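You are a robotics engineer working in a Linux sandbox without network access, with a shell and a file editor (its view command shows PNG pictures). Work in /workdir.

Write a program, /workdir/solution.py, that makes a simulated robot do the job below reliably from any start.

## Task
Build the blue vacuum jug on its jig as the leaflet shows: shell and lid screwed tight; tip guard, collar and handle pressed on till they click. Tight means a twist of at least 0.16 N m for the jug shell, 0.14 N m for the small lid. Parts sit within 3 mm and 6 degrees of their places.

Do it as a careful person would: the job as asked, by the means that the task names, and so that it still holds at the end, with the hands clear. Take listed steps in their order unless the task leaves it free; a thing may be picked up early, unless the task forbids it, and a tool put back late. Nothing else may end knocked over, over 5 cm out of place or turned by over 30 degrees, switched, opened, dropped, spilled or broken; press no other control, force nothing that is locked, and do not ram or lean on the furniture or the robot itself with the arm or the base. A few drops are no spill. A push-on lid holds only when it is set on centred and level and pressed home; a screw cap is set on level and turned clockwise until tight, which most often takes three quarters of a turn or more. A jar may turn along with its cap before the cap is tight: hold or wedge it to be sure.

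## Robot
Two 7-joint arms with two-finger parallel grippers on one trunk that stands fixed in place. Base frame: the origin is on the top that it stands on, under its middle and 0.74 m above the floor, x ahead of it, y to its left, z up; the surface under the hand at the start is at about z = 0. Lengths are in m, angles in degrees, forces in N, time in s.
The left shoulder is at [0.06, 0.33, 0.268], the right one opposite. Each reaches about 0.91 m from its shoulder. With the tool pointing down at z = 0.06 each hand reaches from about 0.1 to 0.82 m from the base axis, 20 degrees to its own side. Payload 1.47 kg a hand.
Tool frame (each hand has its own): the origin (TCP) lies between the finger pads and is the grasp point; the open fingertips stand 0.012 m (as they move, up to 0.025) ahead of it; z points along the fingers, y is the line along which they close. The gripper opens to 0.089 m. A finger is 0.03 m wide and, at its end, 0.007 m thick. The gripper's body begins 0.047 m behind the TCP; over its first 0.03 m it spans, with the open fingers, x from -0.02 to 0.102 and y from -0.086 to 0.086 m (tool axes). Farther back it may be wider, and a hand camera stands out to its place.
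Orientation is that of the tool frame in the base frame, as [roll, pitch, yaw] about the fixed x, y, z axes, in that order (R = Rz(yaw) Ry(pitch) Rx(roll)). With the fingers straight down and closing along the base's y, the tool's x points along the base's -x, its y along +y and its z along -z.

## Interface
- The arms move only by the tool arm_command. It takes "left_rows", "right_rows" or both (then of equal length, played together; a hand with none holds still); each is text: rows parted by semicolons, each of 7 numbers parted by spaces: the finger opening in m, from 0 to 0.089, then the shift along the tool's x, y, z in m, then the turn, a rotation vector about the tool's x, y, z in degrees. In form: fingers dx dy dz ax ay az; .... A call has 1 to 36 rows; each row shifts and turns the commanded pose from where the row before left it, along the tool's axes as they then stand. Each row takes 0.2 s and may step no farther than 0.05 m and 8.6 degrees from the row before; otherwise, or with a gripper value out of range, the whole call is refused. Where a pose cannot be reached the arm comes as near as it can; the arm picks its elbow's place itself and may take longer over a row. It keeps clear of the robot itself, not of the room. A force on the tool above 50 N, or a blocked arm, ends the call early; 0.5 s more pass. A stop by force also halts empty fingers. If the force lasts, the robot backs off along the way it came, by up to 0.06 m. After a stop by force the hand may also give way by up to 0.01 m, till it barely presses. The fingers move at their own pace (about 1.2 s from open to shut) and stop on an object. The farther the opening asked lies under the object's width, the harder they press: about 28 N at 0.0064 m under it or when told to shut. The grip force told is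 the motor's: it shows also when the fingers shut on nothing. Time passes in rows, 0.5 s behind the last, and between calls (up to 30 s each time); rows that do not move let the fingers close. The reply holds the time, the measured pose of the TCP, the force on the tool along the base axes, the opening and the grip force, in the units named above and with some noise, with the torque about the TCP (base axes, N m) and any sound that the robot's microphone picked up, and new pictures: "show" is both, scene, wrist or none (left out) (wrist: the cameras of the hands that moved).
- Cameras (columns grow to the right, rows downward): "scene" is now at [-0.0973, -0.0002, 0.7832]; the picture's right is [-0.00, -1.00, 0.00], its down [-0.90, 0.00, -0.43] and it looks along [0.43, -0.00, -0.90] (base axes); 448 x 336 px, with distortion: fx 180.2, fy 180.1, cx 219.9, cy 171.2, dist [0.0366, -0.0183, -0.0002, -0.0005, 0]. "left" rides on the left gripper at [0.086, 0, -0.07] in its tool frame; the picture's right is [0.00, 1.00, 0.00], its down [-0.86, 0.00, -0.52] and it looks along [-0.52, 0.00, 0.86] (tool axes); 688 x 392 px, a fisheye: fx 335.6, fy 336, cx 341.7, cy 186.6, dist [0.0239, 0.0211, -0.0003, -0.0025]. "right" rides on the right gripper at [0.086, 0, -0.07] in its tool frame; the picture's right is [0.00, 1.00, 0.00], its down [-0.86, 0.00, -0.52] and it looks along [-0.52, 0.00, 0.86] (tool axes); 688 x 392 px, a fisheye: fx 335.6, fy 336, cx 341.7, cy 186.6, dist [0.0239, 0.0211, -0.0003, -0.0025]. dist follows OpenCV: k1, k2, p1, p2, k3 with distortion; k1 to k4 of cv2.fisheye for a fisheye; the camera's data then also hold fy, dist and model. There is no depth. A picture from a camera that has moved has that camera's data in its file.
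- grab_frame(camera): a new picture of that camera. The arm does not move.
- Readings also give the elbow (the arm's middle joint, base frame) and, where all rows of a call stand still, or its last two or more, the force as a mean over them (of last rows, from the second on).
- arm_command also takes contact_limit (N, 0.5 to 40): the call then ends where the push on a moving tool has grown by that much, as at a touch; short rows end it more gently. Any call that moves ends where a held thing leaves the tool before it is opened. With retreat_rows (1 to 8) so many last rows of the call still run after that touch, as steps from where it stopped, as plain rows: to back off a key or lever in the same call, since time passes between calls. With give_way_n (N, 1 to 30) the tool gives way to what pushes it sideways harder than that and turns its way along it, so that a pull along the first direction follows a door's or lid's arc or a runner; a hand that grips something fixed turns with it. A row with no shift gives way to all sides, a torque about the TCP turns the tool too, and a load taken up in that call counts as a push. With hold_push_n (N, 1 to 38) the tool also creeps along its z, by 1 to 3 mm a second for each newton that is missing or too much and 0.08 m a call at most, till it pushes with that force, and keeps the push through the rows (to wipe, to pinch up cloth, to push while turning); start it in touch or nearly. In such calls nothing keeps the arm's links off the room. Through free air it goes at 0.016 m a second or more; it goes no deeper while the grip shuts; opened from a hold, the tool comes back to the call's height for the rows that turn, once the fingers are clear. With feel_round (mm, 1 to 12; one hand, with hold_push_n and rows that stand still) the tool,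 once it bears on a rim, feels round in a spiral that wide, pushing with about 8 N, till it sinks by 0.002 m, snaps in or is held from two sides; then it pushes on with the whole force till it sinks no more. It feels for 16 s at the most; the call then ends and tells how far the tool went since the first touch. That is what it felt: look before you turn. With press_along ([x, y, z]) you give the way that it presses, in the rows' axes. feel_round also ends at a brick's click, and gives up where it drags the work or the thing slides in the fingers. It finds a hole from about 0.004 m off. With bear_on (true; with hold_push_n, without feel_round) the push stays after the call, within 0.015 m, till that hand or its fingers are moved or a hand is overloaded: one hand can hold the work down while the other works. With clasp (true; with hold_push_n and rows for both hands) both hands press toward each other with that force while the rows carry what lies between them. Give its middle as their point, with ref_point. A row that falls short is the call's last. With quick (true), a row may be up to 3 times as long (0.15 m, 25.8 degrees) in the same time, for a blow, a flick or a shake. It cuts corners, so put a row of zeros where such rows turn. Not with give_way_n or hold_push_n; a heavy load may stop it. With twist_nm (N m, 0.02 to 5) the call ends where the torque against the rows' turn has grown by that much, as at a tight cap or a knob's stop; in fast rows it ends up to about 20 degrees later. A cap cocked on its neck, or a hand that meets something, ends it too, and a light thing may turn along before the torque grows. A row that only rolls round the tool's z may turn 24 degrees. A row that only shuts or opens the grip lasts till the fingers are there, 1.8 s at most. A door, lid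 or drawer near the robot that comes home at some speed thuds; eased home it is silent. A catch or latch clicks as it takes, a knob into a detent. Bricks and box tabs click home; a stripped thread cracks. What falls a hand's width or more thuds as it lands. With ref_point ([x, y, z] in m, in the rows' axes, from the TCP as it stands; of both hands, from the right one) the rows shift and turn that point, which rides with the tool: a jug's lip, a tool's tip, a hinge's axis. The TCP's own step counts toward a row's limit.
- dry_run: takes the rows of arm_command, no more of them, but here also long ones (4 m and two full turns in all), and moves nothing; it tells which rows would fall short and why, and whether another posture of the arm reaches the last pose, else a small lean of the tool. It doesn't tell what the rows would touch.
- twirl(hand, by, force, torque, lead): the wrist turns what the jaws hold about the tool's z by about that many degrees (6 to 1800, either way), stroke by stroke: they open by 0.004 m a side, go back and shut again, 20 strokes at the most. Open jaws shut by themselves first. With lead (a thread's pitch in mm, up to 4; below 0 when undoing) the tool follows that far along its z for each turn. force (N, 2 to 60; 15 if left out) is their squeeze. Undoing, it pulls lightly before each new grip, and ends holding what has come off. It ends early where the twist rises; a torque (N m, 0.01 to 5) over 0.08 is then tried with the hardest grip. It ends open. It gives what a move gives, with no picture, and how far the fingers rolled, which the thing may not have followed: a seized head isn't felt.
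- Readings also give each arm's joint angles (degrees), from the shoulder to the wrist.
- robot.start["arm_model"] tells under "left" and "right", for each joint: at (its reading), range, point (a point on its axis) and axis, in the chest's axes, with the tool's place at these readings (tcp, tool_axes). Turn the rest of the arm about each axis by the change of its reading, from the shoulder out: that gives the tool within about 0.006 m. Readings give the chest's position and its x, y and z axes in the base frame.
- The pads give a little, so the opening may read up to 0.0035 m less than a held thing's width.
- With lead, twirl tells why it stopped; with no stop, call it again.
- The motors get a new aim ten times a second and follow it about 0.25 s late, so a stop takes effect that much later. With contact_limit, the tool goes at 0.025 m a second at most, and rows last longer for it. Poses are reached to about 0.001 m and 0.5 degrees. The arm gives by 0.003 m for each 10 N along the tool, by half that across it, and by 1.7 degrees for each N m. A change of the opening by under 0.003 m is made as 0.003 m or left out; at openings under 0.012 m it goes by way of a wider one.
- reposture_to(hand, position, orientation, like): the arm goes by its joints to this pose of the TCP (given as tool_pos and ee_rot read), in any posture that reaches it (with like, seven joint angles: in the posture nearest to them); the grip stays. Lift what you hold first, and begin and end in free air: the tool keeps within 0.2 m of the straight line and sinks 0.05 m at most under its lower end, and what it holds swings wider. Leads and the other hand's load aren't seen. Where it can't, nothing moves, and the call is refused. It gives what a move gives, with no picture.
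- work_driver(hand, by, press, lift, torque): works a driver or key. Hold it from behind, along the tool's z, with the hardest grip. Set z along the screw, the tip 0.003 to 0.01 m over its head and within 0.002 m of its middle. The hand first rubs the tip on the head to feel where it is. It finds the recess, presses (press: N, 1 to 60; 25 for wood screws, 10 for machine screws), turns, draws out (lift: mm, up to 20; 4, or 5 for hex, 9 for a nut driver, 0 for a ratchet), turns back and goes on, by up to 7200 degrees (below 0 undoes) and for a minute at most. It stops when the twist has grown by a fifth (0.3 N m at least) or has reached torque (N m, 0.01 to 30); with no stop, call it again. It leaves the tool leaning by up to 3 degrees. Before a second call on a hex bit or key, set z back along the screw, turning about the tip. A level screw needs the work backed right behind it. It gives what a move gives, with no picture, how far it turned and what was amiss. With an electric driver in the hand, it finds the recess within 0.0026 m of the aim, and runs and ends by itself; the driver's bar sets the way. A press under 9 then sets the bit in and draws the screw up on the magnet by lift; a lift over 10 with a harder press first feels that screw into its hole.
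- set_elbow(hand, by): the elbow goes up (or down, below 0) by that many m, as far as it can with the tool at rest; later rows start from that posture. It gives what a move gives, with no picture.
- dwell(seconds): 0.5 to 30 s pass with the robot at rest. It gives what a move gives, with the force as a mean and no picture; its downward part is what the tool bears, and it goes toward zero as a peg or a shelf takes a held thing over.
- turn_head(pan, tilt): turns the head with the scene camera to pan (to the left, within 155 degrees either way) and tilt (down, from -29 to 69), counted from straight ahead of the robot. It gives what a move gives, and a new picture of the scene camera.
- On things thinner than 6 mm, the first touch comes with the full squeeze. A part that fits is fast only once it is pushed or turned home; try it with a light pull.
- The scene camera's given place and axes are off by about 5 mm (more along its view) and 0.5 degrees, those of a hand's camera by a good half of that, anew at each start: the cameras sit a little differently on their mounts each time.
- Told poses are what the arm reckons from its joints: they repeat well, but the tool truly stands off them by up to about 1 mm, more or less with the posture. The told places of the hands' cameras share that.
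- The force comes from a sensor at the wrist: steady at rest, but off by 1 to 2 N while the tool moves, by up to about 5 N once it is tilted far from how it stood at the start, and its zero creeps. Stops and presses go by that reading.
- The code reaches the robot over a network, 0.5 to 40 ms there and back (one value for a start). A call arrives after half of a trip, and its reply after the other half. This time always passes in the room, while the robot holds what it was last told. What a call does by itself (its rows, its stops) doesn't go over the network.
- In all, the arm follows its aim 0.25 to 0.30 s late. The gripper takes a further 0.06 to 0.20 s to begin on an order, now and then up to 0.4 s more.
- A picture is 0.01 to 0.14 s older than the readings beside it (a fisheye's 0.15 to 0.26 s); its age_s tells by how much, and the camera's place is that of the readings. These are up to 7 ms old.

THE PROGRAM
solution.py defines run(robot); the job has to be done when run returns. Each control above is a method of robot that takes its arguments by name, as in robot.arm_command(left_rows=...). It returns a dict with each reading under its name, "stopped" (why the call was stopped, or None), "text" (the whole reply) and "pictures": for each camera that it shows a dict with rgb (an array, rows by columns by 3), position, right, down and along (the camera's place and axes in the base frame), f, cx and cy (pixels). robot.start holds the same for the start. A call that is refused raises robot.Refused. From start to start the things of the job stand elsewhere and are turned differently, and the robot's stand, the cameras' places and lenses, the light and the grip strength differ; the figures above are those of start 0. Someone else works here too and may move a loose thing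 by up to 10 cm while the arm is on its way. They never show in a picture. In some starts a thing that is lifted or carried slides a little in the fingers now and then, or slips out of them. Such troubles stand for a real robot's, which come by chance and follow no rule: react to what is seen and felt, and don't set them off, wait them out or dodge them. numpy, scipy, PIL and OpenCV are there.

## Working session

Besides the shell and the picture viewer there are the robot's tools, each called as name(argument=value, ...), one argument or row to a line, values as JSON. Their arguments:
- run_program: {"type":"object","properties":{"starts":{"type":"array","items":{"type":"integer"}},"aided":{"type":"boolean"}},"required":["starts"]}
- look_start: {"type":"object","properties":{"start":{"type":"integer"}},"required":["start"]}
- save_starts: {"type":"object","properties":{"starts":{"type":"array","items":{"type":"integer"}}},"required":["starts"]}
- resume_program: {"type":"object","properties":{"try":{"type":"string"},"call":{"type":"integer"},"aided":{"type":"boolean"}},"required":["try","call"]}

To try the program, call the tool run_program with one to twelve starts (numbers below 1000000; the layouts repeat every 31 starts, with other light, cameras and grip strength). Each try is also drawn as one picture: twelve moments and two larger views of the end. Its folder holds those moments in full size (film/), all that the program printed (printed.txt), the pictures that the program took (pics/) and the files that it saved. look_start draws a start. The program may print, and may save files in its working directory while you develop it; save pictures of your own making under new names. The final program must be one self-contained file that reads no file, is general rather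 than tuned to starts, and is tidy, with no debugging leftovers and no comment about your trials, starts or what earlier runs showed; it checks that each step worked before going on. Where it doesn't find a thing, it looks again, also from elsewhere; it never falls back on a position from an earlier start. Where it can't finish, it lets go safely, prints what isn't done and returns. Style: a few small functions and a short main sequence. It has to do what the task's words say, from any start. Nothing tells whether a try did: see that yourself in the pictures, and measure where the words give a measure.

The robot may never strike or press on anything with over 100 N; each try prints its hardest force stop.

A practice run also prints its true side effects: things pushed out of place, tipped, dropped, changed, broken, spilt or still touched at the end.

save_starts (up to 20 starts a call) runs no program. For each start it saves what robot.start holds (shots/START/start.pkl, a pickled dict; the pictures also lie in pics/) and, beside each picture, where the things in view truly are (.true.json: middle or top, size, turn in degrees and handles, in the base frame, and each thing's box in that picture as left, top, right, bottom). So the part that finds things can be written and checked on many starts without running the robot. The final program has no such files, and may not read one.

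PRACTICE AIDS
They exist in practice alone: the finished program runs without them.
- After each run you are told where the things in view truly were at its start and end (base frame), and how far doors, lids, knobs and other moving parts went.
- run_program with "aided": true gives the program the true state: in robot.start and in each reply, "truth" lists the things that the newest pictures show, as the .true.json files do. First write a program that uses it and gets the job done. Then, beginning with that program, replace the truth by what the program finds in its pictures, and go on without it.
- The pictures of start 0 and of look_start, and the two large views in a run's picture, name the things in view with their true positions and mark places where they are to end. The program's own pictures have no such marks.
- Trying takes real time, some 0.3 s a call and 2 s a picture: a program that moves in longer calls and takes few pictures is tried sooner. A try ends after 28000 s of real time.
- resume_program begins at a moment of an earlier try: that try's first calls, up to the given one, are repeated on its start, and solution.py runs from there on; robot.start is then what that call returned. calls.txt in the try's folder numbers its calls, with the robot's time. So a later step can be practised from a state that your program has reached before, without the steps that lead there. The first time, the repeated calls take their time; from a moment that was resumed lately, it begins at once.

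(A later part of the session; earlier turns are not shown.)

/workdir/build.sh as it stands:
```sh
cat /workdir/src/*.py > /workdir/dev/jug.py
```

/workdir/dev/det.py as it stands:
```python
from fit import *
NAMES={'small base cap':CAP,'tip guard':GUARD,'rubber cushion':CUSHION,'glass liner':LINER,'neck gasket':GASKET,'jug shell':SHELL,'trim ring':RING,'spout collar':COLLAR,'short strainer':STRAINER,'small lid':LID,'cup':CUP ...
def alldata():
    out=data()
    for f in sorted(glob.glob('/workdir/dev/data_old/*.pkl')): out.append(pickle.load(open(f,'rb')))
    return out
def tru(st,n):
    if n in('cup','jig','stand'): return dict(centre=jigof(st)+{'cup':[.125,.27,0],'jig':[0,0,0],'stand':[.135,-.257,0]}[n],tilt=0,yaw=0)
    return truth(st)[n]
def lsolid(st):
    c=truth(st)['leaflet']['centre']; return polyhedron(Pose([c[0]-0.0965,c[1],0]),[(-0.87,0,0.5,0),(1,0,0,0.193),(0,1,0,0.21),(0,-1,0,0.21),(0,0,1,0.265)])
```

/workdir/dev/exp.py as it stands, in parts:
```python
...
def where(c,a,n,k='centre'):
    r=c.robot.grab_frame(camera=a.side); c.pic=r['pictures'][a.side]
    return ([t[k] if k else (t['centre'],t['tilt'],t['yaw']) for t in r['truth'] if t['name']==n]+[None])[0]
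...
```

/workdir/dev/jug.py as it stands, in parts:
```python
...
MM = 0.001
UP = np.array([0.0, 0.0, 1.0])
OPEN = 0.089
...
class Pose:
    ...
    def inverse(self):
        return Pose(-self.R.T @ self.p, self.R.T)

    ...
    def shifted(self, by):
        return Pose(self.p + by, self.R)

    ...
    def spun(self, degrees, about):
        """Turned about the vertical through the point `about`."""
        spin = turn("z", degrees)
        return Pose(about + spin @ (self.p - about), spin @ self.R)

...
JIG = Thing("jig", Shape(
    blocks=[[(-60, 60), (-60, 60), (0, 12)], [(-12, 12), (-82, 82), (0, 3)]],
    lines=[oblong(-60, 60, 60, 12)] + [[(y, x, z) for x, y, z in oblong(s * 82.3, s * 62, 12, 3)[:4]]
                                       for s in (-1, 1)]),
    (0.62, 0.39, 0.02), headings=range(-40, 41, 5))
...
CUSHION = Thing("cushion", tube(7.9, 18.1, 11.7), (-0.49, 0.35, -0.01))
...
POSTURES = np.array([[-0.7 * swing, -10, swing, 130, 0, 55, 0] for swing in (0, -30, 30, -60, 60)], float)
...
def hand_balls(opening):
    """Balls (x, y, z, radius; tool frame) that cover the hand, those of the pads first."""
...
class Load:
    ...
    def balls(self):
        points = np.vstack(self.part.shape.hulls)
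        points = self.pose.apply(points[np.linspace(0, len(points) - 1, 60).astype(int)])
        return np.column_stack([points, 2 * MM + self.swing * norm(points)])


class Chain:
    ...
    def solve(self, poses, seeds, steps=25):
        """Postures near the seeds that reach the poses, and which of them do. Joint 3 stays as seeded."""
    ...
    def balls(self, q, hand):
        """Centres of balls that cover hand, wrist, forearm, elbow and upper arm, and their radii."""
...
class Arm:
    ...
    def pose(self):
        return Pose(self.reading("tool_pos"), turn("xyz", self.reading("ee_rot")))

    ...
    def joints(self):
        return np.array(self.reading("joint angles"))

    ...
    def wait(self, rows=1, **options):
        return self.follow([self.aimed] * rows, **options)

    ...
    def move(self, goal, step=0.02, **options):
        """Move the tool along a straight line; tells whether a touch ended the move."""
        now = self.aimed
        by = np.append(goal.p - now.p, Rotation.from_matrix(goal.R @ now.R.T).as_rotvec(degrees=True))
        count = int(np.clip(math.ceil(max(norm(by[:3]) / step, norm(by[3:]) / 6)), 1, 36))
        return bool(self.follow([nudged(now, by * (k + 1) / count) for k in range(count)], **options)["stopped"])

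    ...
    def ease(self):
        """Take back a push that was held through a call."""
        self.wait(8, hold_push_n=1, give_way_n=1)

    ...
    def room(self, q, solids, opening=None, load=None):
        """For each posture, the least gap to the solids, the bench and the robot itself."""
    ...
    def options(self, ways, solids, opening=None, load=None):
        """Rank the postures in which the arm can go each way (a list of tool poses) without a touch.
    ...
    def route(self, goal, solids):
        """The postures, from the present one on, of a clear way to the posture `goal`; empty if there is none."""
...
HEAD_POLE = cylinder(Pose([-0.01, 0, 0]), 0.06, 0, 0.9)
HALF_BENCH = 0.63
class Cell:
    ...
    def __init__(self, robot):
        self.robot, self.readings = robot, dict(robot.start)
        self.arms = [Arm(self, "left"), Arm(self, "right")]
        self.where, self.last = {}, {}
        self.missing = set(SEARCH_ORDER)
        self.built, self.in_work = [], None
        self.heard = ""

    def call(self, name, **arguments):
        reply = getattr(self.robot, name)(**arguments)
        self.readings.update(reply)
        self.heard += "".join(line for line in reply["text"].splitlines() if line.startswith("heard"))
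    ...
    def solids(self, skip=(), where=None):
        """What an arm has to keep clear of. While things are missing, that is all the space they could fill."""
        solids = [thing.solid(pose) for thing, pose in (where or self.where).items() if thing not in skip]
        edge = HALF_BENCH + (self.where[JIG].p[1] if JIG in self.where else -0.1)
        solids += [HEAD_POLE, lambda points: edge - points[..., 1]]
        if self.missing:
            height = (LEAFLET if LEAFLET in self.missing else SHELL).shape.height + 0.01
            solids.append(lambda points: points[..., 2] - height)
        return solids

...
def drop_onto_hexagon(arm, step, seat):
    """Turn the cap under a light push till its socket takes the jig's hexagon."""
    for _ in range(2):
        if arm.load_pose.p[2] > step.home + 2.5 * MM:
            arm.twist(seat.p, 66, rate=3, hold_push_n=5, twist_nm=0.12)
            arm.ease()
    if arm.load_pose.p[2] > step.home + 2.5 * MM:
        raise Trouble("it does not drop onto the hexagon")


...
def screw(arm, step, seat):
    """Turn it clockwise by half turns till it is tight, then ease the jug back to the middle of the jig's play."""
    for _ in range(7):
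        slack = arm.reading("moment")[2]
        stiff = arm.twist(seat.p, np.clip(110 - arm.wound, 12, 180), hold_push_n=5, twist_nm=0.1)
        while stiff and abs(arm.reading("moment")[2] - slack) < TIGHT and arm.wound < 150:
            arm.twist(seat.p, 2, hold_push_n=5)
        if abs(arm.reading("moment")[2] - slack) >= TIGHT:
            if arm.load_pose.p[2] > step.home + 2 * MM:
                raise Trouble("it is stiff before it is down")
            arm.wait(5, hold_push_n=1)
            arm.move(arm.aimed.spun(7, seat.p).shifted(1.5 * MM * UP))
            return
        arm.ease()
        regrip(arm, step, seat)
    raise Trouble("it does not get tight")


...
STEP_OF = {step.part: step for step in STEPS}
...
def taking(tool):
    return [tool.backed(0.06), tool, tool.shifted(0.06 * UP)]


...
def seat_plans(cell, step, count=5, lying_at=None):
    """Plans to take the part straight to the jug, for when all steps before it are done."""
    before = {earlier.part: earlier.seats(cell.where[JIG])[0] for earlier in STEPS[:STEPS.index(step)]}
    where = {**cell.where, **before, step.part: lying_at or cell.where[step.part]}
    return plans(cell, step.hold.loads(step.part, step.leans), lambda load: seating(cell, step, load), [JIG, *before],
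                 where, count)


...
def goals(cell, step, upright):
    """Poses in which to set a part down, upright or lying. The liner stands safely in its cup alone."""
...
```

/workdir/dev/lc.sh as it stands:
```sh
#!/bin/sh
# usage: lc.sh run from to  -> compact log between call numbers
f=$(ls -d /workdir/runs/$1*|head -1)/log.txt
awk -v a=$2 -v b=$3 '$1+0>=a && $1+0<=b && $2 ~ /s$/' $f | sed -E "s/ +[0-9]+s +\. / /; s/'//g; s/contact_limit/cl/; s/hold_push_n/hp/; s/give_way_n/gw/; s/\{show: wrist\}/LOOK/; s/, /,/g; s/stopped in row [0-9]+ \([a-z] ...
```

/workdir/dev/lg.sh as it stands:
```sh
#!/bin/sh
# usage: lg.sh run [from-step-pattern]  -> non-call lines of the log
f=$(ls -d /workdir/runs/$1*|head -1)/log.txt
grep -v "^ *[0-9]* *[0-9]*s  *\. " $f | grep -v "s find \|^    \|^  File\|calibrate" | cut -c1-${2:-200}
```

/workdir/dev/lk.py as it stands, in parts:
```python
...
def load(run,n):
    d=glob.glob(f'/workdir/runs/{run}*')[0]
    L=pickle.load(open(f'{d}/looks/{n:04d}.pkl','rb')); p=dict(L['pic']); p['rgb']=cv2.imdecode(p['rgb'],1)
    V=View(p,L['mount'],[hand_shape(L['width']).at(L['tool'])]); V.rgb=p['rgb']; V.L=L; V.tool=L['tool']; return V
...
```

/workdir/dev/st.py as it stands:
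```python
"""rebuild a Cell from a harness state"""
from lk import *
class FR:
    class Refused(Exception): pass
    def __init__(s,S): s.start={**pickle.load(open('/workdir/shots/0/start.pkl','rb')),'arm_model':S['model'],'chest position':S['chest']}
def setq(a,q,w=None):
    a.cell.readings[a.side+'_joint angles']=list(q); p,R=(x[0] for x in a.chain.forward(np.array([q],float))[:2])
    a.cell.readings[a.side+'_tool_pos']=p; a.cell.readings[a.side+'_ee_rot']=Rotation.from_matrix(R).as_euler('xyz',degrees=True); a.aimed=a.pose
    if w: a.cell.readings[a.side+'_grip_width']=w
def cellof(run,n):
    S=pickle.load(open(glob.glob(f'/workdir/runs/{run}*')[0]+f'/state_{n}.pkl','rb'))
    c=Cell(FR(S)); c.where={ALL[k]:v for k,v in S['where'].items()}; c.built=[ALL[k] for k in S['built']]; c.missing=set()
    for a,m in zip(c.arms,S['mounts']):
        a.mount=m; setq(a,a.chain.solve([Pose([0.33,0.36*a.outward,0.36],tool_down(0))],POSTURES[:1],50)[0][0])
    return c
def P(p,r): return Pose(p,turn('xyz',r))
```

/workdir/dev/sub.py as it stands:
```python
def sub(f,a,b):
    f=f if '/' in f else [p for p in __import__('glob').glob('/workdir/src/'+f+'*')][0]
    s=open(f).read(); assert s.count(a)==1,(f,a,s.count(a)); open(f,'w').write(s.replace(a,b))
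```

```bash
cd /workdir/dev && python - <<'E'
from sub import sub
sub('5','''        self.heard = ""

    def call''','''        self.heard = ""
        centres, radii = self.arms[0].chain.balls(self.arms[0].joints[None], hand_balls(OPEN))
        self.wall = max(HALF_BENCH - 0.1, (centres[..., 1] + radii).max() + 0.01)

    def call''')
sub('5','''        edge = HALF_BENCH + (self.where[JIG].p[1] if JIG in self.where else -0.1)
        solids += [HEAD_POLE, lambda points: edge - points[..., 1]]''','''        wall = self.where[JIG].p[1] + HALF_BENCH if JIG in self.where else self.wall
        solids += [HEAD_POLE, lambda points: wall - points[..., 1]]''')
sub('6','''    """Turn it clockwise by half turns till it is tight, then ease the jug back to the middle of the jig's play."""''','''    """Turn it clockwise by half turns till it is tight."""''')
sub('6','''            arm.wait(5, hold_push_n=1)
            arm.move(arm.aimed.spun(7, seat.p).shifted(1.5 * MM * UP))
            return''','''            arm.ease()
            return''')
E
sh ../build.sh; ls ../runs/058_start131/ | head -20; sh lg.sh 058_start131 150 | tail -8; cat plantest.py
```

```text
calls.txt
film
film.png
log.txt
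looks
pics
printed.txt
solution.py
state_179.pkl
state_208.pkl
state_88.pkl
jug.Trouble: no arm can reach it

During handling of the above exception, another exception occurred:

Traceback (most recent call last):
SystemError: dev abort

210  531s END
import sys; sys.path.insert(0,'/workdir/dev')
from det import *
import jug
NM={v:k for k,v in NAMES.items()}; NM[HANDLE]='jug handle'
AX=json.load(open('/workdir/dev/axis.json'))
def truepose(th,t,st=0):
    if t['tilt']>30:
        rest=th.tumbled[0][0]; p=Pose([0,0,0],turn('z',AX[str(st)] if th is SHELL else 0))@rest
        return p.shifted((np.array(t['centre'])-th.middle(p))*[1,1,0])
    return Pose([*t['centre'][:2],0],turn('z',t['yaw']))
class FR:
    class Refused(Exception): pass
    def __init__(s,st): s.start=pickle.load(open(f'/workdir/shots/{st}/start.pkl','rb'))
def world(st):
    c=Cell(FR(st)); c.missing=set(); T=truth(st); j=jigof(st)
    c.where={JIG:Pose(j),CUP:Pose(j+[.125,.27,0]),STAND:Pose(j+[.135,-.257,0],turn('z',90)),LEAFLET:Pose([T['leaflet']['centre'][0]-0.0965,T['leaflet']['centre'][1],0])}
    for s in STEPS: c.where[s.part]=truepose(s.part,T[NM[s.part]],st)
    if norm(c.where[LINER].p-c.where[CUP].p)<0.01: c.where[LINER].p[2]=0.0045
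    for a in c.arms: setq(a,a.options([[Pose([0.33,0.36*a.outward,0.36],tool_down(0))]],[HEAD_POLE])[0][2]) if 0 else setq(a,a.chain.solve([Pose([0.33,0.36*a.outward,0.36],tool_down(0))],POSTURES[:1],50)[0][0]); a.rest=a.joints
    return c
def setq(a,q,w=None):
    a.cell.readings[a.side+'_joint angles']=list(q)
    if w: a.cell.readings[a.side+'_grip_width']=w
def execute(c,step,plans_,onward,skip):
    """kinematic check of a plan; returns final pose"""
    for arm,load,q in plans_:
        grip=load.pose.inverse(); setq(arm,arm.rest,load.hold.opening)
        if not arm.route(q,c.solids()): continue
        pose=c.where.pop(step.part); setq(arm,arm.chain.solve([(pose@grip).shifted(0.06*UP)],[q])[0][0],load.hold.width); arm.load=load
        ways=onward(arm.load); res=None
        for cost,i,q2 in arm.options(ways,c.solids(skip))[:8]:
            if arm.route(q2,c.solids()): res=ways[i][1]@arm.load.pose; break
        arm.load=None; setq(arm,arm.rest,OPEN)
        if res is None: c.where[step.part]=pose; print('[noroute]',end=''); continue
        c.where[step.part]=res
        return f"{arm.side[0]}{round(180-grip.tilt)}"
    return None
def restage(c,step):
    P,spots=restage_plans(c,step)
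    r=execute(c,step,P,lambda l:putting(spots,l),[CUP]*(step.part is LINER))
    print(f'[{step.part.name}>{r}{"L"*(c.where[step.part].tilt>45)}]',end='',flush=True); return r
if __name__=='__main__':
  for st in eval(sys.argv[1]):
    t0=time.time(); c=world(st); print(st,end=': ')
    pend=[s for s in STEPS[1:] if not seat_plans(c,s,1)]
    for k,step in enumerate(STEPS):
        pend=[s for s in pend if s is not step and not seat_plans(c,s,1) and (not restage(c,s) or not seat_plans(c,s,1))]
        P=seat_plans(c,step)
        if not P and restage(c,step): P=seat_plans(c,step)
        r=execute(c,step,P,lambda l:seating(c,step,l),[JIG,*c.built])
        if not r: print(' FAIL',step.part.name,len(P),end=' ')
        else: print(r[0] if r[1:]=='0' or step.part is GASKET else f'({r})',end='',flush=True)
        c.where[step.part]=step.seats(c.where[JIG])[0]; c.built.append(step.part)
    print(' ',round(time.time()-t0),'s')
```

```bash
cd /workdir/dev && sh lg.sh 058_start126 170 | grep -A3 -n "inspect\|STEP shell" | grep "inspect" ; sh lc.sh 058_start126 330 380 170 | tail -42
```

```text
36:207  483s inspect base cap [0.81] [ 0.3 -0.1 -0.3] t0.2 y-0.0 | err [ 0.5 -0.4 -0.2] truth t0 y152.0
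44:252  547s inspect tip guard [0.97] [ 0.2 -0.4 -0.2] t0.7 y-0.0 | err [-0.3 -0.2 -0.1] truth t0 y51.0
53:290  622s inspect cushion [0.9] [ 0.2  0.2 -0. ] t0.6 y-0.0 | err [-0.4 -0.2 -0.2] truth t0 y-59.0
61:316  666s inspect liner [0.84] [-0.8  0.1 -0. ] t0.5 y-0.0 | err [-0.9  0.1 -0.2] truth t0 y120.0
69:342  711s inspect gasket [0.92] [0.5 1.1 0.5] t0.3 y0.0 | err [0.4 0.3 0.5] truth t0 y93.0
79:406  925s inspect shell [0.79] [-0.  -0.2  1.1] t0.7 y0.0 | err [-0.2 -0.2  1.3] truth t0 y-69.0
88:435  990s inspect trim ring [0.83] [ 0.1  2.3 -0.6] t0.4 y0.0 | err [-1.2  0.7 -0.5] truth t0 y18.0
96:471 1072s inspect collar [0.66] [ 0.7 -0.4 -0.1] t0.5 y-0.5 | err [-0.8 -2.1 -0.1] truth t0 y-90.0
104:511 1168s inspect handle [0.74] [ 0.4  0.4 -0.5] t1.0 y-0.1 | err [-0.1 -0.6 -0. ] truth t0 y-90.0
112:537 1233s inspect strainer [1.0] [ 0.1 -0.2  0. ] t0.2 y0.0 | err [-0.   0.1  0. ] truth t0 y133.0
120:593 1438s inspect lid [0.82] [ 0.8  0.4 -0.1] t0.1 y2.1 | err [-0.2 -7.9 -0.1] truth t0 y-88.0
346 rep r 1 537.1 [0.2396,-0.5004,0.2064] [-179.7,0.2,-50.1] q6.3 F [-0.6,-0.3,0.7] M [0.04,-0.11,0.0] w 0.0636 0.0 
347 arm r 1 LOOK 537.9 [0.2399,-0.5001,0.2066] [-179.9,0.1,-50.0] q6.4 F [-0.6,-0.2,0.5] M [0.02,-0.11,0.0] w 0.0636 0.1 
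347 720s close_look shell True [0.33,0.88] [ 237.5 -498.4 0. ] t0.0 y150.0 | err [ 0.5 -0.4 0.2] truth t0 y-39.0
348 arm r 1 538.8 [0.2378,-0.4983,0.2015] [-179.9,0.1,-50.0] q6.3 F [-0.8,0.1,0.8] M [-0.02,-0.13,0.0] w 0.0636 0.1 
349 arm r 6 {cl: 8} 541.4 [0.2375,-0.4984,0.15] [-179.9,0.2,-50.0] q6.4 F [-0.8,-0.2,0.5] M [0.03,-0.14,0.0] w 0.0636 0.1 
350 arm r 1 542.1 [0.2374,-0.4983,0.1463] [-179.9,0.2,-50.0] q6.4 F [-0.6,-0.1,0.7] M [0.02,-0.1,-0.01] w 0.0636 0.1 
351 arm r 1 LOOK 542.9 [0.2375,-0.4984,0.1465] [-179.9,0.1,-50.0] q6.4 F [-0.7,0.0,0.4] M [-0.01,-0.12,-0.01] w 0.0636 0.0 
351 724s close_look shell True [0.63,0.76] [ 237.7 -498.7 0. ] t0.0 y150.0 | err [ 0.7 -0.7 0.2] truth t0 y-39.0
352 arm r 1 543.8 [0.2375,-0.4984,0.1465] [-179.9,0.1,-50.0] q6.4 F [-0.9,0.1,0.8] M [-0.01,-0.15,0.0] w 0.0636 0.1 
353 arm r 2 545.9 [0.2374,-0.4984,0.1465] [-179.9,0.1,-50.0] q6.4 F [-0.9,0.0,0.9] M [-0.01,-0.13,-0.01] w 0.0499 21.8 
354 arm r 1 LOOK 546.6 [0.2374,-0.4984,0.1465] [-179.9,0.1,-50.0] q6.4 F [-1.1,0.0,1.0] M [0.01,-0.17,-0.01] w 0.0499 21.6 
355 arm r 5 548.2 [0.2378,-0.4987,0.1626] [-179.9,0.1,-50.0] q6.4 F [-0.7,-0.1,-0.2] M [0.01,-0.12,-0.01] w 0.0499 21.2 
356 arm r 4 549.5 [0.2373,-0.4984,0.2063] [-179.9,0.2,-50.0] q6.6 F [-0.6,0.3,-0.2] M [-0.04,-0.1,-0.01] w 0.0499 22.0 
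357 rep r 1 552.1 [0.3888,-0.3706,0.315] [179.7,-2.5,-2.5] q-4.2 F [-0.5,0.4,-0.1] M [-0.06,-0.08,0.0] w 0.0499 22.1 
358 rep r 1 554.3 [0.4196,-0.1236,0.4033] [178.6,-4.8,45.0] q-15.2 F [-0.9,0.1,0.0] M [-0.04,-0.14,-0.01] w 0.0499 21.7 
359 rep r 1 555.7 [0.2293,0.0082,0.351] [180.0,0.0,99.8] q-36.9 F [-0.4,0.2,0.1] M [-0.03,-0.07,-0.01] w 0.0499 22.1 
360 arm r 3 {cl: 6} 558.0 [0.2297,0.009,0.327] [180.0,0.1,99.9] q-37.0 F [-0.6,0.1,0.2] M [-0.02,-0.11,0.0] w 0.0499 22.1 
361 arm r 1 LOOK 558.7 [0.2297,0.009,0.3269] [180.0,0.1,99.9] q-37.0 F [-0.6,0.1,0.3] M [-0.03,-0.1,0.0] w 0.0499 21.6 
361 746s refit shell [0.46,0.89,0.89] moved [-0.8 0.3 -0. ] [ 0.1 -0. 0. ] | err [ 0.1 -0.5 -0.4] truth t0 y111.0
361 746s line_up [0.99] [229.9 9. 24. ] t0.0 y-60.1 shift [ 0. -0.6 0. ]
362 arm r 1 560.0 [0.2298,0.0091,0.3183] [180.0,0.1,99.9] q-37.0 F [-0.6,0.1,-0.2] M [-0.02,-0.1,0.0] w 0.0499 21.8 
363 arm r 14 {cl: 6} 565.8 [0.2294,0.0096,0.1873] [180.0,0.1,99.9] q-37.1 F [-0.8,0.1,0.3] M [-0.01,-0.13,0.0] w 0.0499 21.4 
364 arm r 1 LOOK 566.5 [0.2294,0.0095,0.1871] [180.0,0.1,99.9] q-37.1 F [-1.0,0.2,0.3] M [-0.03,-0.17,0.0] w 0.0499 22.2 
364 758s refit shell [0.85,0.87,0.86] moved [-0. -0. 0.] [-0. 0. 0.] | err [-0.2 0. -0.2] truth t0 y111.0
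364 758s line_up [1.0] [230.1 9.1 24. ] t0.0 y-60.1 shift [0.2 0.1 0. ]
365 arm r 1 567.7 [0.23,0.0097,0.1793] [180.0,0.1,99.9] q-37.1 F [-1.0,0.4,0.0] M [-0.06,-0.17,0.0] w 0.0499 21.9 
366 arm r 4 {cl: 4} 569.0 [0.23,0.0098,0.1758] [-179.9,0.1,99.9] q-37.1 F [-0.7,0.4,0.8] M [-0.08,-0.08,0.0] w 0.0499 22.0 ["TOUCH
366 764s lower 0.3
367 arm r 25 {hp: 5,twist_nm: 0.1} 574.6 [0.2301,0.0095,0.1742] [-179.9,0.1,-47.0] q105.1 F [-0.2,-0.3,4.6] M [-0.07,-0.1,0.02] w 0.0499 21.7 
368 arm r 8 {hp: 1,gw: 1} 576.7 [0.23,0.0094,0.1742] [-179.9,0.1,-47.3] q105.3 F [-0.3,0.3,0.7] M [-0.06,-0.12,0.01] w 0.0499 21.6 
369 arm r 2 578.0 [0.2299,0.0093,0.1732] [-179.9,0.1,-47.3] q105.4 F [-0.6,0.4,0.9] M [-0.07,-0.1,-0.01] w 0.0595 0.1 
370 arm r 2 579.0 [0.23,0.009,0.1977] [-179.8,0.1,-47.3] q104.9 F [-0.9,0.5,0.8] M [-0.08,-0.14,-0.01] w 0.0595 0.1 
371 arm r 12 582.0 [0.2304,0.0097,0.1973] [179.6,-0.2,132.8] q-69.3 F [-0.8,0.3,0.9] M [-0.06,-0.12,-0.01] w 0.0595 0.2 
372 arm r 2 583.0 [0.2297,0.0089,0.1733] [179.6,-0.1,132.8] q-69.3 F [-1.1,0.0,0.7] M [-0.01,-0.17,0.0] w 0.0595 0.0 
373 arm r 1 583.7 [0.2296,0.0089,0.1744] [179.5,-0.1,132.9] q-69.3 F [-0.7,0.4,0.8] M [-0.06,-0.12,0.0] w 0.0595 0.1 
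374 arm r 2 585.7 [0.2298,0.0092,0.1747] [179.5,-0.2,132.8] q-69.4 F [-0.4,0.8,0.8] M [-0.09,-0.12,0.0] w 0.0499 21.6 
375 arm r 30 {hp: 5,twist_nm: 0.1} 592.7 [0.2302,0.0098,0.1726] [179.9,0.1,-46.6] q104.5 F [-1.5,0.0,5.5] M [-0.34,-0.04,0.03] w 0.0499 21.7 
376 arm r 8 {hp: 1,gw: 1} 594.8 [0.2299,0.0096,0.1727] [180.0,0.0,-46.7] q104.6 F [-0.9,0.6,0.9] M [-0.09,-0.16,-0.01] w 0.0499 21.8 
377 arm r 2 596.1 [0.2299,0.0095,0.1726] [180.0,0.0,-46.7] q104.6 F [-1.0,0.3,0.8] M [-0.05,-0.16,0.0] w 0.0595 0.1 
378 arm r 2 597.1 [0.2297,0.0089,0.1968] [180.0,0.0,-46.7] q104.1 F [-0.6,0.2,0.6] M [-0.03,-0.1,0.0] w 0.0595 0.2 
379 arm r 12 600.0 [0.2301,0.0098,0.1967] [-179.9,0.2,133.5] q-70.7 F [-0.6,0.2,0.6] M [-0.04,-0.1,-0.01] w 0.0595 0.0 
380 arm r 2 600.9 [0.2302,0.009,0.1728] [-179.9,0.2,133.2] q-70.5 F [-0.8,0.3,0.8] M [-0.05,-0.13,0.0] w 0.0595 0.0 
```

```bash
cd /workdir/dev && sh lg.sh 058_start131 150 | head -30; cat > x7.py <<'E'
from st import *
import time
c=cellof('058_start131',208)
for k,v in c.where.items(): print(k.name,v.p.round(3),round(v.tilt),round(v.yaw))
step=STEP_OF[CUSHION]
t=time.time(); print(seat_plans(c,step),time.time()-t)
sp=goals(c,step,True); print([s.p for s in sp])
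loads=step.hold.loads(CUSHION,step.hold.leans)
ways=[taking(c.where[CUSHION]@l.pose.inverse()) for l in loads]
for a in c.arms:
    o=a.options(ways,c.solids([CUSHION]),step.hold.opening)
    print(a.side,len(o),[(round(x[0],1),round(180-loads[x[1]].pose.tilt),x[2].round()) for x in o[:5]])
    for x in o[:5]: print(len(a.route(x[2],c.solids())))
E
python x7.py
```

```text
 88  314s === STEP base cap
 88  315s restage cushion False [158.1 312.3  -0. ] t0.0 y0.0
 88  319s take shell left lean 70 [  7. -11.   0. 153.  39.  39.  71.]
 92  328s close_look shell True [0.38, 0.64] [417.2  60.8  48.2] t93.6 y-85.3 | err [0.7 1.6 1. ] truth t94 y37.0
 96  333s close_look shell True [0.38, 0.5] [417.3  62.   48.3] t93.6 y-85.3 | err [0.8 2.9 1. ] truth t94 y37.0
102  343s PRINT moving the shell to a free place
108  356s refit shell [0.39, 0.41, 0.54] moved [-1.  -0.2 -1.8] [-0.  -2.3  0. ] | err [-1.7  3.1  2.9] truth t0 y128.0
112  364s lower 3.5
120  373s restage shell True [ 480. -440.    0.] t0.0 y-60.0
120  376s take lid right lean 35 [  9.  -2.   0. 145.   1.  72.   1.]
123  383s close_look lid True [0.65, 0.72] [ 249.8 -297.6   -0. ] t0.0 y-172.5 | err [-7.2 -0.6 -0.3] truth t0 y-172.0
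127  388s close_look lid True [0.3, 0.52] [ 249.4 -297.1    0. ] t0.0 y-172.5 | err [-7.6 -0.1 -0.3] truth t0 y-172.0
132  395s PRINT moving the lid to a free place
134  398s refit lid [0.36, 0.77, 0.78] moved [0.3 0.  0.5] [ 0. -0. -0.] | err [-6.8  0.2 -1. ] truth t0 y-179.0
137  403s lower -0.4
141  407s restage lid True [ 320. -300.    0.] t0.0 y180.0
141  409s take base cap left lean 0 [  6.  -9.   0. 153.   0.  36. -74.]
145  414s close_look base cap False [0.06, 0.08] [403.7 291.2  -0.1] t0.0 y0.0 | err [78.7 12.2 -0.1] truth t0 y-161.0
154  429s take base cap left lean 0 [ 11. -26.   0. 167.   0.  38.  -9.]
158  433s close_look base cap True [0.54, 0.77] [324.6 279.1  -0. ] t0.0 y0.0 | err [-0.4  0.1  0.1] truth t0 y-161.0
162  437s close_look base cap True [0.61, 0.73] [324.9 279.3   0. ] t0.0 y0.0 | err [-0.1  0.3  0.1] truth t0 y-161.0
170  452s refit base cap [0.81, 0.84, 0.84] moved [0. 0. 0.] [ 0. -0.  0.] | err [-0.1  0.4  0.1] truth t0 y-161.0
170  452s line_up [0.87] [280.2 109.5  12. ] t0.0 y-0.1 shift [ 0.1 -0.4  0. ]
173  456s lower 1.0
179  469s inspect base cap [0.67] [-0.4  0.3 -0.3] t0.4 y0.0 | err [-0.2 -0.1 -0.3] truth t0 y146.0
179  469s === STEP tip guard
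181  473s restage cushion False [158.1 312.3  -0. ] t0.0 y0.0
181  475s take tip guard left lean 0 [-24. -29.   0. 169.   0.  40.  -4.]
185  482s close_look tip guard True [0.57, 0.81] [297.  433.1  -0. ] t0.0 y0.0 | err [ 1.  -0.9 -0.4] truth t0 y91.0
189  487s close_look tip guard True [0.52, 0.77] [296.4 433.1  -0. ] t0.0 y0.0 | err [ 0.4 -0.9 -0.4] truth t0 y91.0
jig [0.28 0.11 0.  ] 0 0
leaflet [ 0.489  0.132 -0.   ] 0 0
gasket [0.18  0.435 0.   ] 0 0
trim ring [ 0.502 -0.205 -0.   ] 0 0
strainer [ 0.169 -0.111  0.   ] 0 0
collar [ 0.343 -0.038  0.   ] 0 6
cushion [ 0.158  0.312 -0.   ] 0 0
handle stand [ 0.416 -0.146  0.   ] 0 90
handle [ 0.416 -0.15   0.   ] 0 90
liner [ 0.474  0.459 -0.   ] 0 0
cup [ 0.405  0.38  -0.   ] 0 0
shell [ 0.48 -0.44  0.  ] 0 -60
lid [ 0.32 -0.3   0.  ] 0 180
base cap [0.28  0.11  0.012] 0 0
tip guard [0.28  0.11  0.022] 0 -60
[] 0.09103608131408691
[array([0.32, 0.54, 0.  ]), array([ 0.28, -0.48,  0.  ]), array([ 0.28, -0.16,  0.  ]), array([0.28, 0.3 , 0.  ]), array([0.38, 0.26, 0.  ])]
left 0 []
right 0 []
```

```bash
cd /workdir/dev && cat > x7.py <<'E'
from st import *
import time
c=cellof('058_start131',208)
step=STEP_OF[CUSHION]
for hold in [step.hold, replace(step.hold,yaws=range(0,360,10),leans=(0,20,-20,35,-35,-50,50,-60,60))]:
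  loads=hold.loads(CUSHION,hold.leans); print(len(loads))
  for a in c.arms:
    rows=[]
    for l in loads:
        T=c.where[CUSHION]@l.pose.inverse()
        w=T.p-0.25*T.R[:,2]-a.shoulder
        q=POSTURES.copy(); q[:,0]-=a.outward*np.degrees(np.arctan2(w[1],w[0]))
        q,good=a.chain.solve([T]*len(q),q,40)
        gap=a.room(q,c.solids([CUSHION]),hold.opening)
        for k in range(len(q)):
            if good[k]: rows.append((round(gap[k]*1000,1),round(math.copysign(180-T.tilt,-T.R[2,0])),round(T.yaw),q[k].round()))
    rows.sort(key=lambda r:-r[0]); print(a.side,len(rows)); [print('  ',r) for r in rows[:6]]
E
python x7.py; python plantest.py "[7]"
```

```text
108
left 92
   (np.float64(5.2), -50, 160, array([ 80.,  11., -60., 159.,   7.,  66., 170.]))
   (np.float64(5.2), -50, 160, array([ -47.,   11.,   60.,  158.,  -13.,   67., -172.]))
   (np.float64(4.9), -50, 180, array([ 67.,  11., -60., 158.,  13.,  67., 172.]))
   (np.float64(4.9), -50, 180, array([ -59.,   11.,   60.,  159.,   -7.,   66., -170.]))
   (np.float64(3.8), 35, -20, array([ 16., -14.,   0., 171.,  -3.,  57.,  -2.]))
   (np.float64(3.8), 35, -20, array([ 42., -15., -30., 171., -12.,  58.,   5.]))
right 396
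   (np.float64(-12.2), -50, 160, array([  66.,   55.,    0.,   77.,   56.,   67., -126.]))
   (np.float64(-12.2), -50, 160, array([  46.,   59.,   30.,   79.,   30.,   56., -115.]))
   (np.float64(-12.2), -50, 160, array([ 28.,  76.,  60.,  80., -11.,  52., -94.]))
   (np.float64(-12.5), -50, 180, array([  65.,   74.,    0.,   41.,   44.,   91., -125.]))
   (np.float64(-12.5), -50, 180, array([  75.,   77.,  -30.,   39.,   71.,  100., -129.]))
   (np.float64(-12.5), -50, 180, array([  54.,   76.,   30.,   43.,   16.,   85., -117.]))
324
left 503
   (np.float64(9.9), -60, 170, array([ 43.,  19., -30., 150.,   9.,  74., 171.]))
   (np.float64(9.9), -60, 170, array([ -23.,   19.,   30.,  150.,   -9.,   74., -171.]))
   (np.float64(9.9), -60, 170, array([ 78.,  37., -60., 149.,  27.,  81., 152.]))
   (np.float64(9.9), -60, 170, array([ -58.,   37.,   60.,  149.,  -27.,   81., -152.]))
   (np.float64(9.8), -50, 170, array([ 73.,  12., -60., 158.,  10.,  67., 171.]))
   (np.float64(9.8), -50, 170, array([ -53.,   12.,   60.,  158.,  -10.,   67., -171.]))
right 1072
   (np.float64(-6.4), -60, 170, array([  63.,   69.,    0.,   56.,   56.,   86., -128.]))
   (np.float64(-6.4), -60, 170, array([  48.,   72.,   30.,   58.,   29.,   76., -120.]))
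   (np.float64(-6.4), -60, 170, array([  35.,   84.,   60.,   59.,   -4.,   72., -106.]))
   (np.float64(-7.3), -50, 170, array([  65.,   62.,    0.,   63.,   49.,   78., -126.]))
   (np.float64(-7.3), -50, 170, array([  49.,   66.,   30.,   65.,   22.,   69., -116.]))
   (np.float64(-7.3), -50, 170, array([  34.,   79.,   60.,   66.,  -12.,   67., -100.]))
7: [cushion>l35][shell>l90][lid>r35]llllllrrllr  20 s
```

```bash
cd /workdir/dev && cat > x7.py <<'E'
from st import *
import time
c=cellof('058_start131',208)
step=STEP_OF[CUSHION]; a=c.arms[0]
hold=replace(step.hold,yaws=range(0,360,10),leans=(0,20,-20,35,-35,-50,50,-60,60))
loads=hold.loads(CUSHION,hold.leans); rows=[]
for l in loads:
    T=c.where[CUSHION]@l.pose.inverse()
    w=T.p-0.25*T.R[:,2]-a.shoulder
    q=POSTURES.copy(); q[:,0]-=a.outward*np.degrees(np.arctan2(w[1],w[0]))
    G=[];ok=np.ones(5,bool)
    for P_ in taking(T):
        q,good=a.chain.solve([P_]*len(q),q,40); ok&=good
        G.append(a.room(q,c.solids([CUSHION]),hold.opening))
    G=np.array(G)*1000
    for k in range(len(q)):
        if ok[k]: rows.append((G[:,k].min().round(1),G[:,k].round(1),round(180-T.tilt),round(T.yaw),q[k].round()))
rows.sort(key=lambda r:-r[0]); [print('  ',r) for r in rows[:14]]
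E
python x7.py; grep -i "cushion" ../shots/7/pics/*scene*.true.json | head -2; python - <<'E'
import json,glob
for st in range(31):
    T=json.load(open(glob.glob(f'/workdir/shots/{st}/pics/*scene*.true.json')[0]))
    T=T if isinstance(T,list) else T.get('things',T)
    for t in T:
        c=t.get('centre') or t.get('top')
        for s in (0.33,-0.33):
            d=((c[0]-0.06)**2+(c[1]-s)**2)**.5
            if d<0.145: print(st,t['name'],round(d,3),c)
E
```

```text
   (np.float64(8.5), array([46.5,  9.9,  8.5]), 60, 170, array([ -51.,    8.,   60.,  151.,   -5.,   85., -174.]))
   (np.float64(5.0), array([38.3,  8.6,  5. ]), 35, -10, array([ 10., -29.,   0., 169.,   0.,  75.,   0.]))
   (np.float64(5.0), array([38.3,  8.6,  5. ]), 35, -10, array([ 37., -32., -30., 169., -13.,  76.,  13.]))
   (np.float64(5.0), array([38.3,  8.6,  5. ]), 35, -10, array([-17., -32.,  30., 169.,  13.,  77., -13.]))
   (np.float64(5.0), array([38.3,  8.6,  5. ]), 35, -10, array([ 63., -49., -60., 167., -30.,  85.,  32.]))
   (np.float64(3.8), array([34.1,  5.4,  3.8]), 60, 160, array([ 78.,   8., -60., 152.,   2.,  84., 173.]))
   (np.float64(3.5), array([46.5,  5.2,  3.5]), 60, 180, array([ -58.,    8.,   60.,  152.,   -2.,   84., -173.]))
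   (np.float64(2.8), array([48.5,  5.2,  2.8]), 50, 160, array([  74.,  -15.,  -60.,  158.,  -12.,   81., -171.]))
   (np.float64(2.5), array([48.3,  4.9,  2.5]), 50, 180, array([-54., -15.,  60., 158.,  12.,  81., 171.]))
   (np.float64(0.0), array([34.3,  3.8,  0. ]), 35, -20, array([ 16., -29.,   0., 169.,  -2.,  75.,  -3.]))
   (np.float64(0.0), array([34.3,  3.8,  0. ]), 35, -20, array([ 43., -33., -30., 169., -15.,  77.,  10.]))
   (np.float64(0.0), array([34.3,  3.8,  0. ]), 35, -20, array([-11., -33.,  30., 169.,  10.,  76., -16.]))
   (np.float64(0.0), array([34.3,  3.8,  0. ]), 35, -20, array([ 69., -49., -60., 167., -32.,  87.,  29.]))
   (np.float64(0.0), array([29.6,  3.8,  0. ]), 35, -20, array([-36., -49.,  60., 167.,  29.,  84., -35.]))
{"time_s": 0.0, "things": [{"name": "small base cap", "centre": [0.404, 0.291, 0.01], "size": [0.087, 0.087, 0.02], "yaw": -161.0, "tilt": 0, "foot_top_z": [0.0, 0.02], "box": [165, 145, 184, 161]}, {"name": "rubber cushion", "centre": [0.159, 0.312, 0.006], "size": [0.036, 0.036, 0.012], "yaw": -138.0, "tilt": 0, "foot_top_z": [0.0, 0.012], "box": [151, 196, 160, 206]}, {"name": "glass liner", "centre": [0.473, 0.459, 0.068], "size": [0.07, 0.07, 0.136], "yaw": -152.0, "tilt": 0, "foot_top_z": [0.0, 0.136], "box": [131, 116, 151, 142]}, {"name": "neck gasket", "centre": [0.181, 0.435, 0.006], "size": [0.044, 0.044, 0.011], "yaw": 108.0, "tilt": 0, "foot_top_z": [0.0, 0.011]}, {"name": "trim ring", "centre": [0.503, -0.206, 0.002], "size": [0.061, 0.061, 0.005], "yaw": 125.0, "tilt": 0, "foot_top_z": [0.0, 0.005], "box": [272, 143, 285, 153]}, {"name": "short strainer", "centre": [0.169, -0.111, 0.021], "size": [0.042, 0.042, 0.042], "yaw": 168.0, "tilt": 0, "foot_top_z": [0.0, 0.042], "box": [252, 203, 263, 215]}, {"name":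 "tip guard", "centre": [0.296, 0.434, 0.006], "size": [0.015, 0.015, 0.011], "yaw": 91.0, "tilt": 0, "foot_top_z": [0.0, 0.011]}, {"name": "jug shell", "centre": [0.411, 0.127, 0.043], "size": [0.088, 0.088, 0.136], "yaw": 37.0, "tilt": 94, "foot_top_z": [-0.011, 0.096], "box": [192, 142, 223, 161]}, {"name": "spout collar", "centre": [0.342, -0.039, 0.018], "size": [0.086, 0.06, 0.035], "yaw": 5.0, "tilt": 0, "foot_top_z": [0.0, 0.035], "box": [236, 161, 249, 180]}, {"name": "jug handle", "centre": [0.415, -0.151, 0.064], "size": [0.054, 0.015, 0.099], "yaw": 90.0, "tilt": 0, "foot_top_z": [0.015, 0.114], "box": [266, 146, 278, 162]}, {"name": "small lid", "centre": [0.257, -0.297, 0.016], "size": [0.073, 0.059, 0.032], "yaw": -172.0, "tilt": 0, "foot_top_z": [0.0, 0.032], "box": [295, 186, 311, 204]}, {"name": "leaflet", "centre": [0.584, 0.11, 0.133], "size": [0.42, 0.193, 0.265], "yaw": -90.0, "tilt": 0, "foot_top_z": [0.0, 0.265], "box": [168, 72, 265, 148]}]}
1 trim ring 0.121 [0.083, 0.211, 0.002]
3 small base cap 0.109 [0.08, 0.223, 0.01]
3 glass liner 0.131 [0.167, 0.405, 0.068]
4 tip guard 0.137 [0.162, 0.239, 0.006]
5 neck gasket 0.129 [0.106, 0.45, 0.006]
6 rubber cushion 0.142 [0.122, 0.202, 0.006]
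6 neck gasket 0.141 [0.178, 0.408, 0.006]
7 rubber cushion 0.101 [0.159, 0.312, 0.006]
8 rubber cushion 0.106 [0.162, 0.303, 0.006]
9 small base cap 0.139 [0.102, 0.198, 0.01]
12 neck gasket 0.144 [0.196, 0.376, 0.006]
14 small lid 0.139 [0.12, -0.205, 0.016]
17 small base cap 0.137 [0.066, 0.193, 0.01]
17 rubber cushion 0.144 [0.195, 0.381, 0.006]
25 short strainer 0.132 [0.185, -0.371, 0.021]
26 rubber cushion 0.118 [0.176, 0.354, 0.006]
29 rubber cushion 0.142 [0.195, 0.373, 0.006]
```

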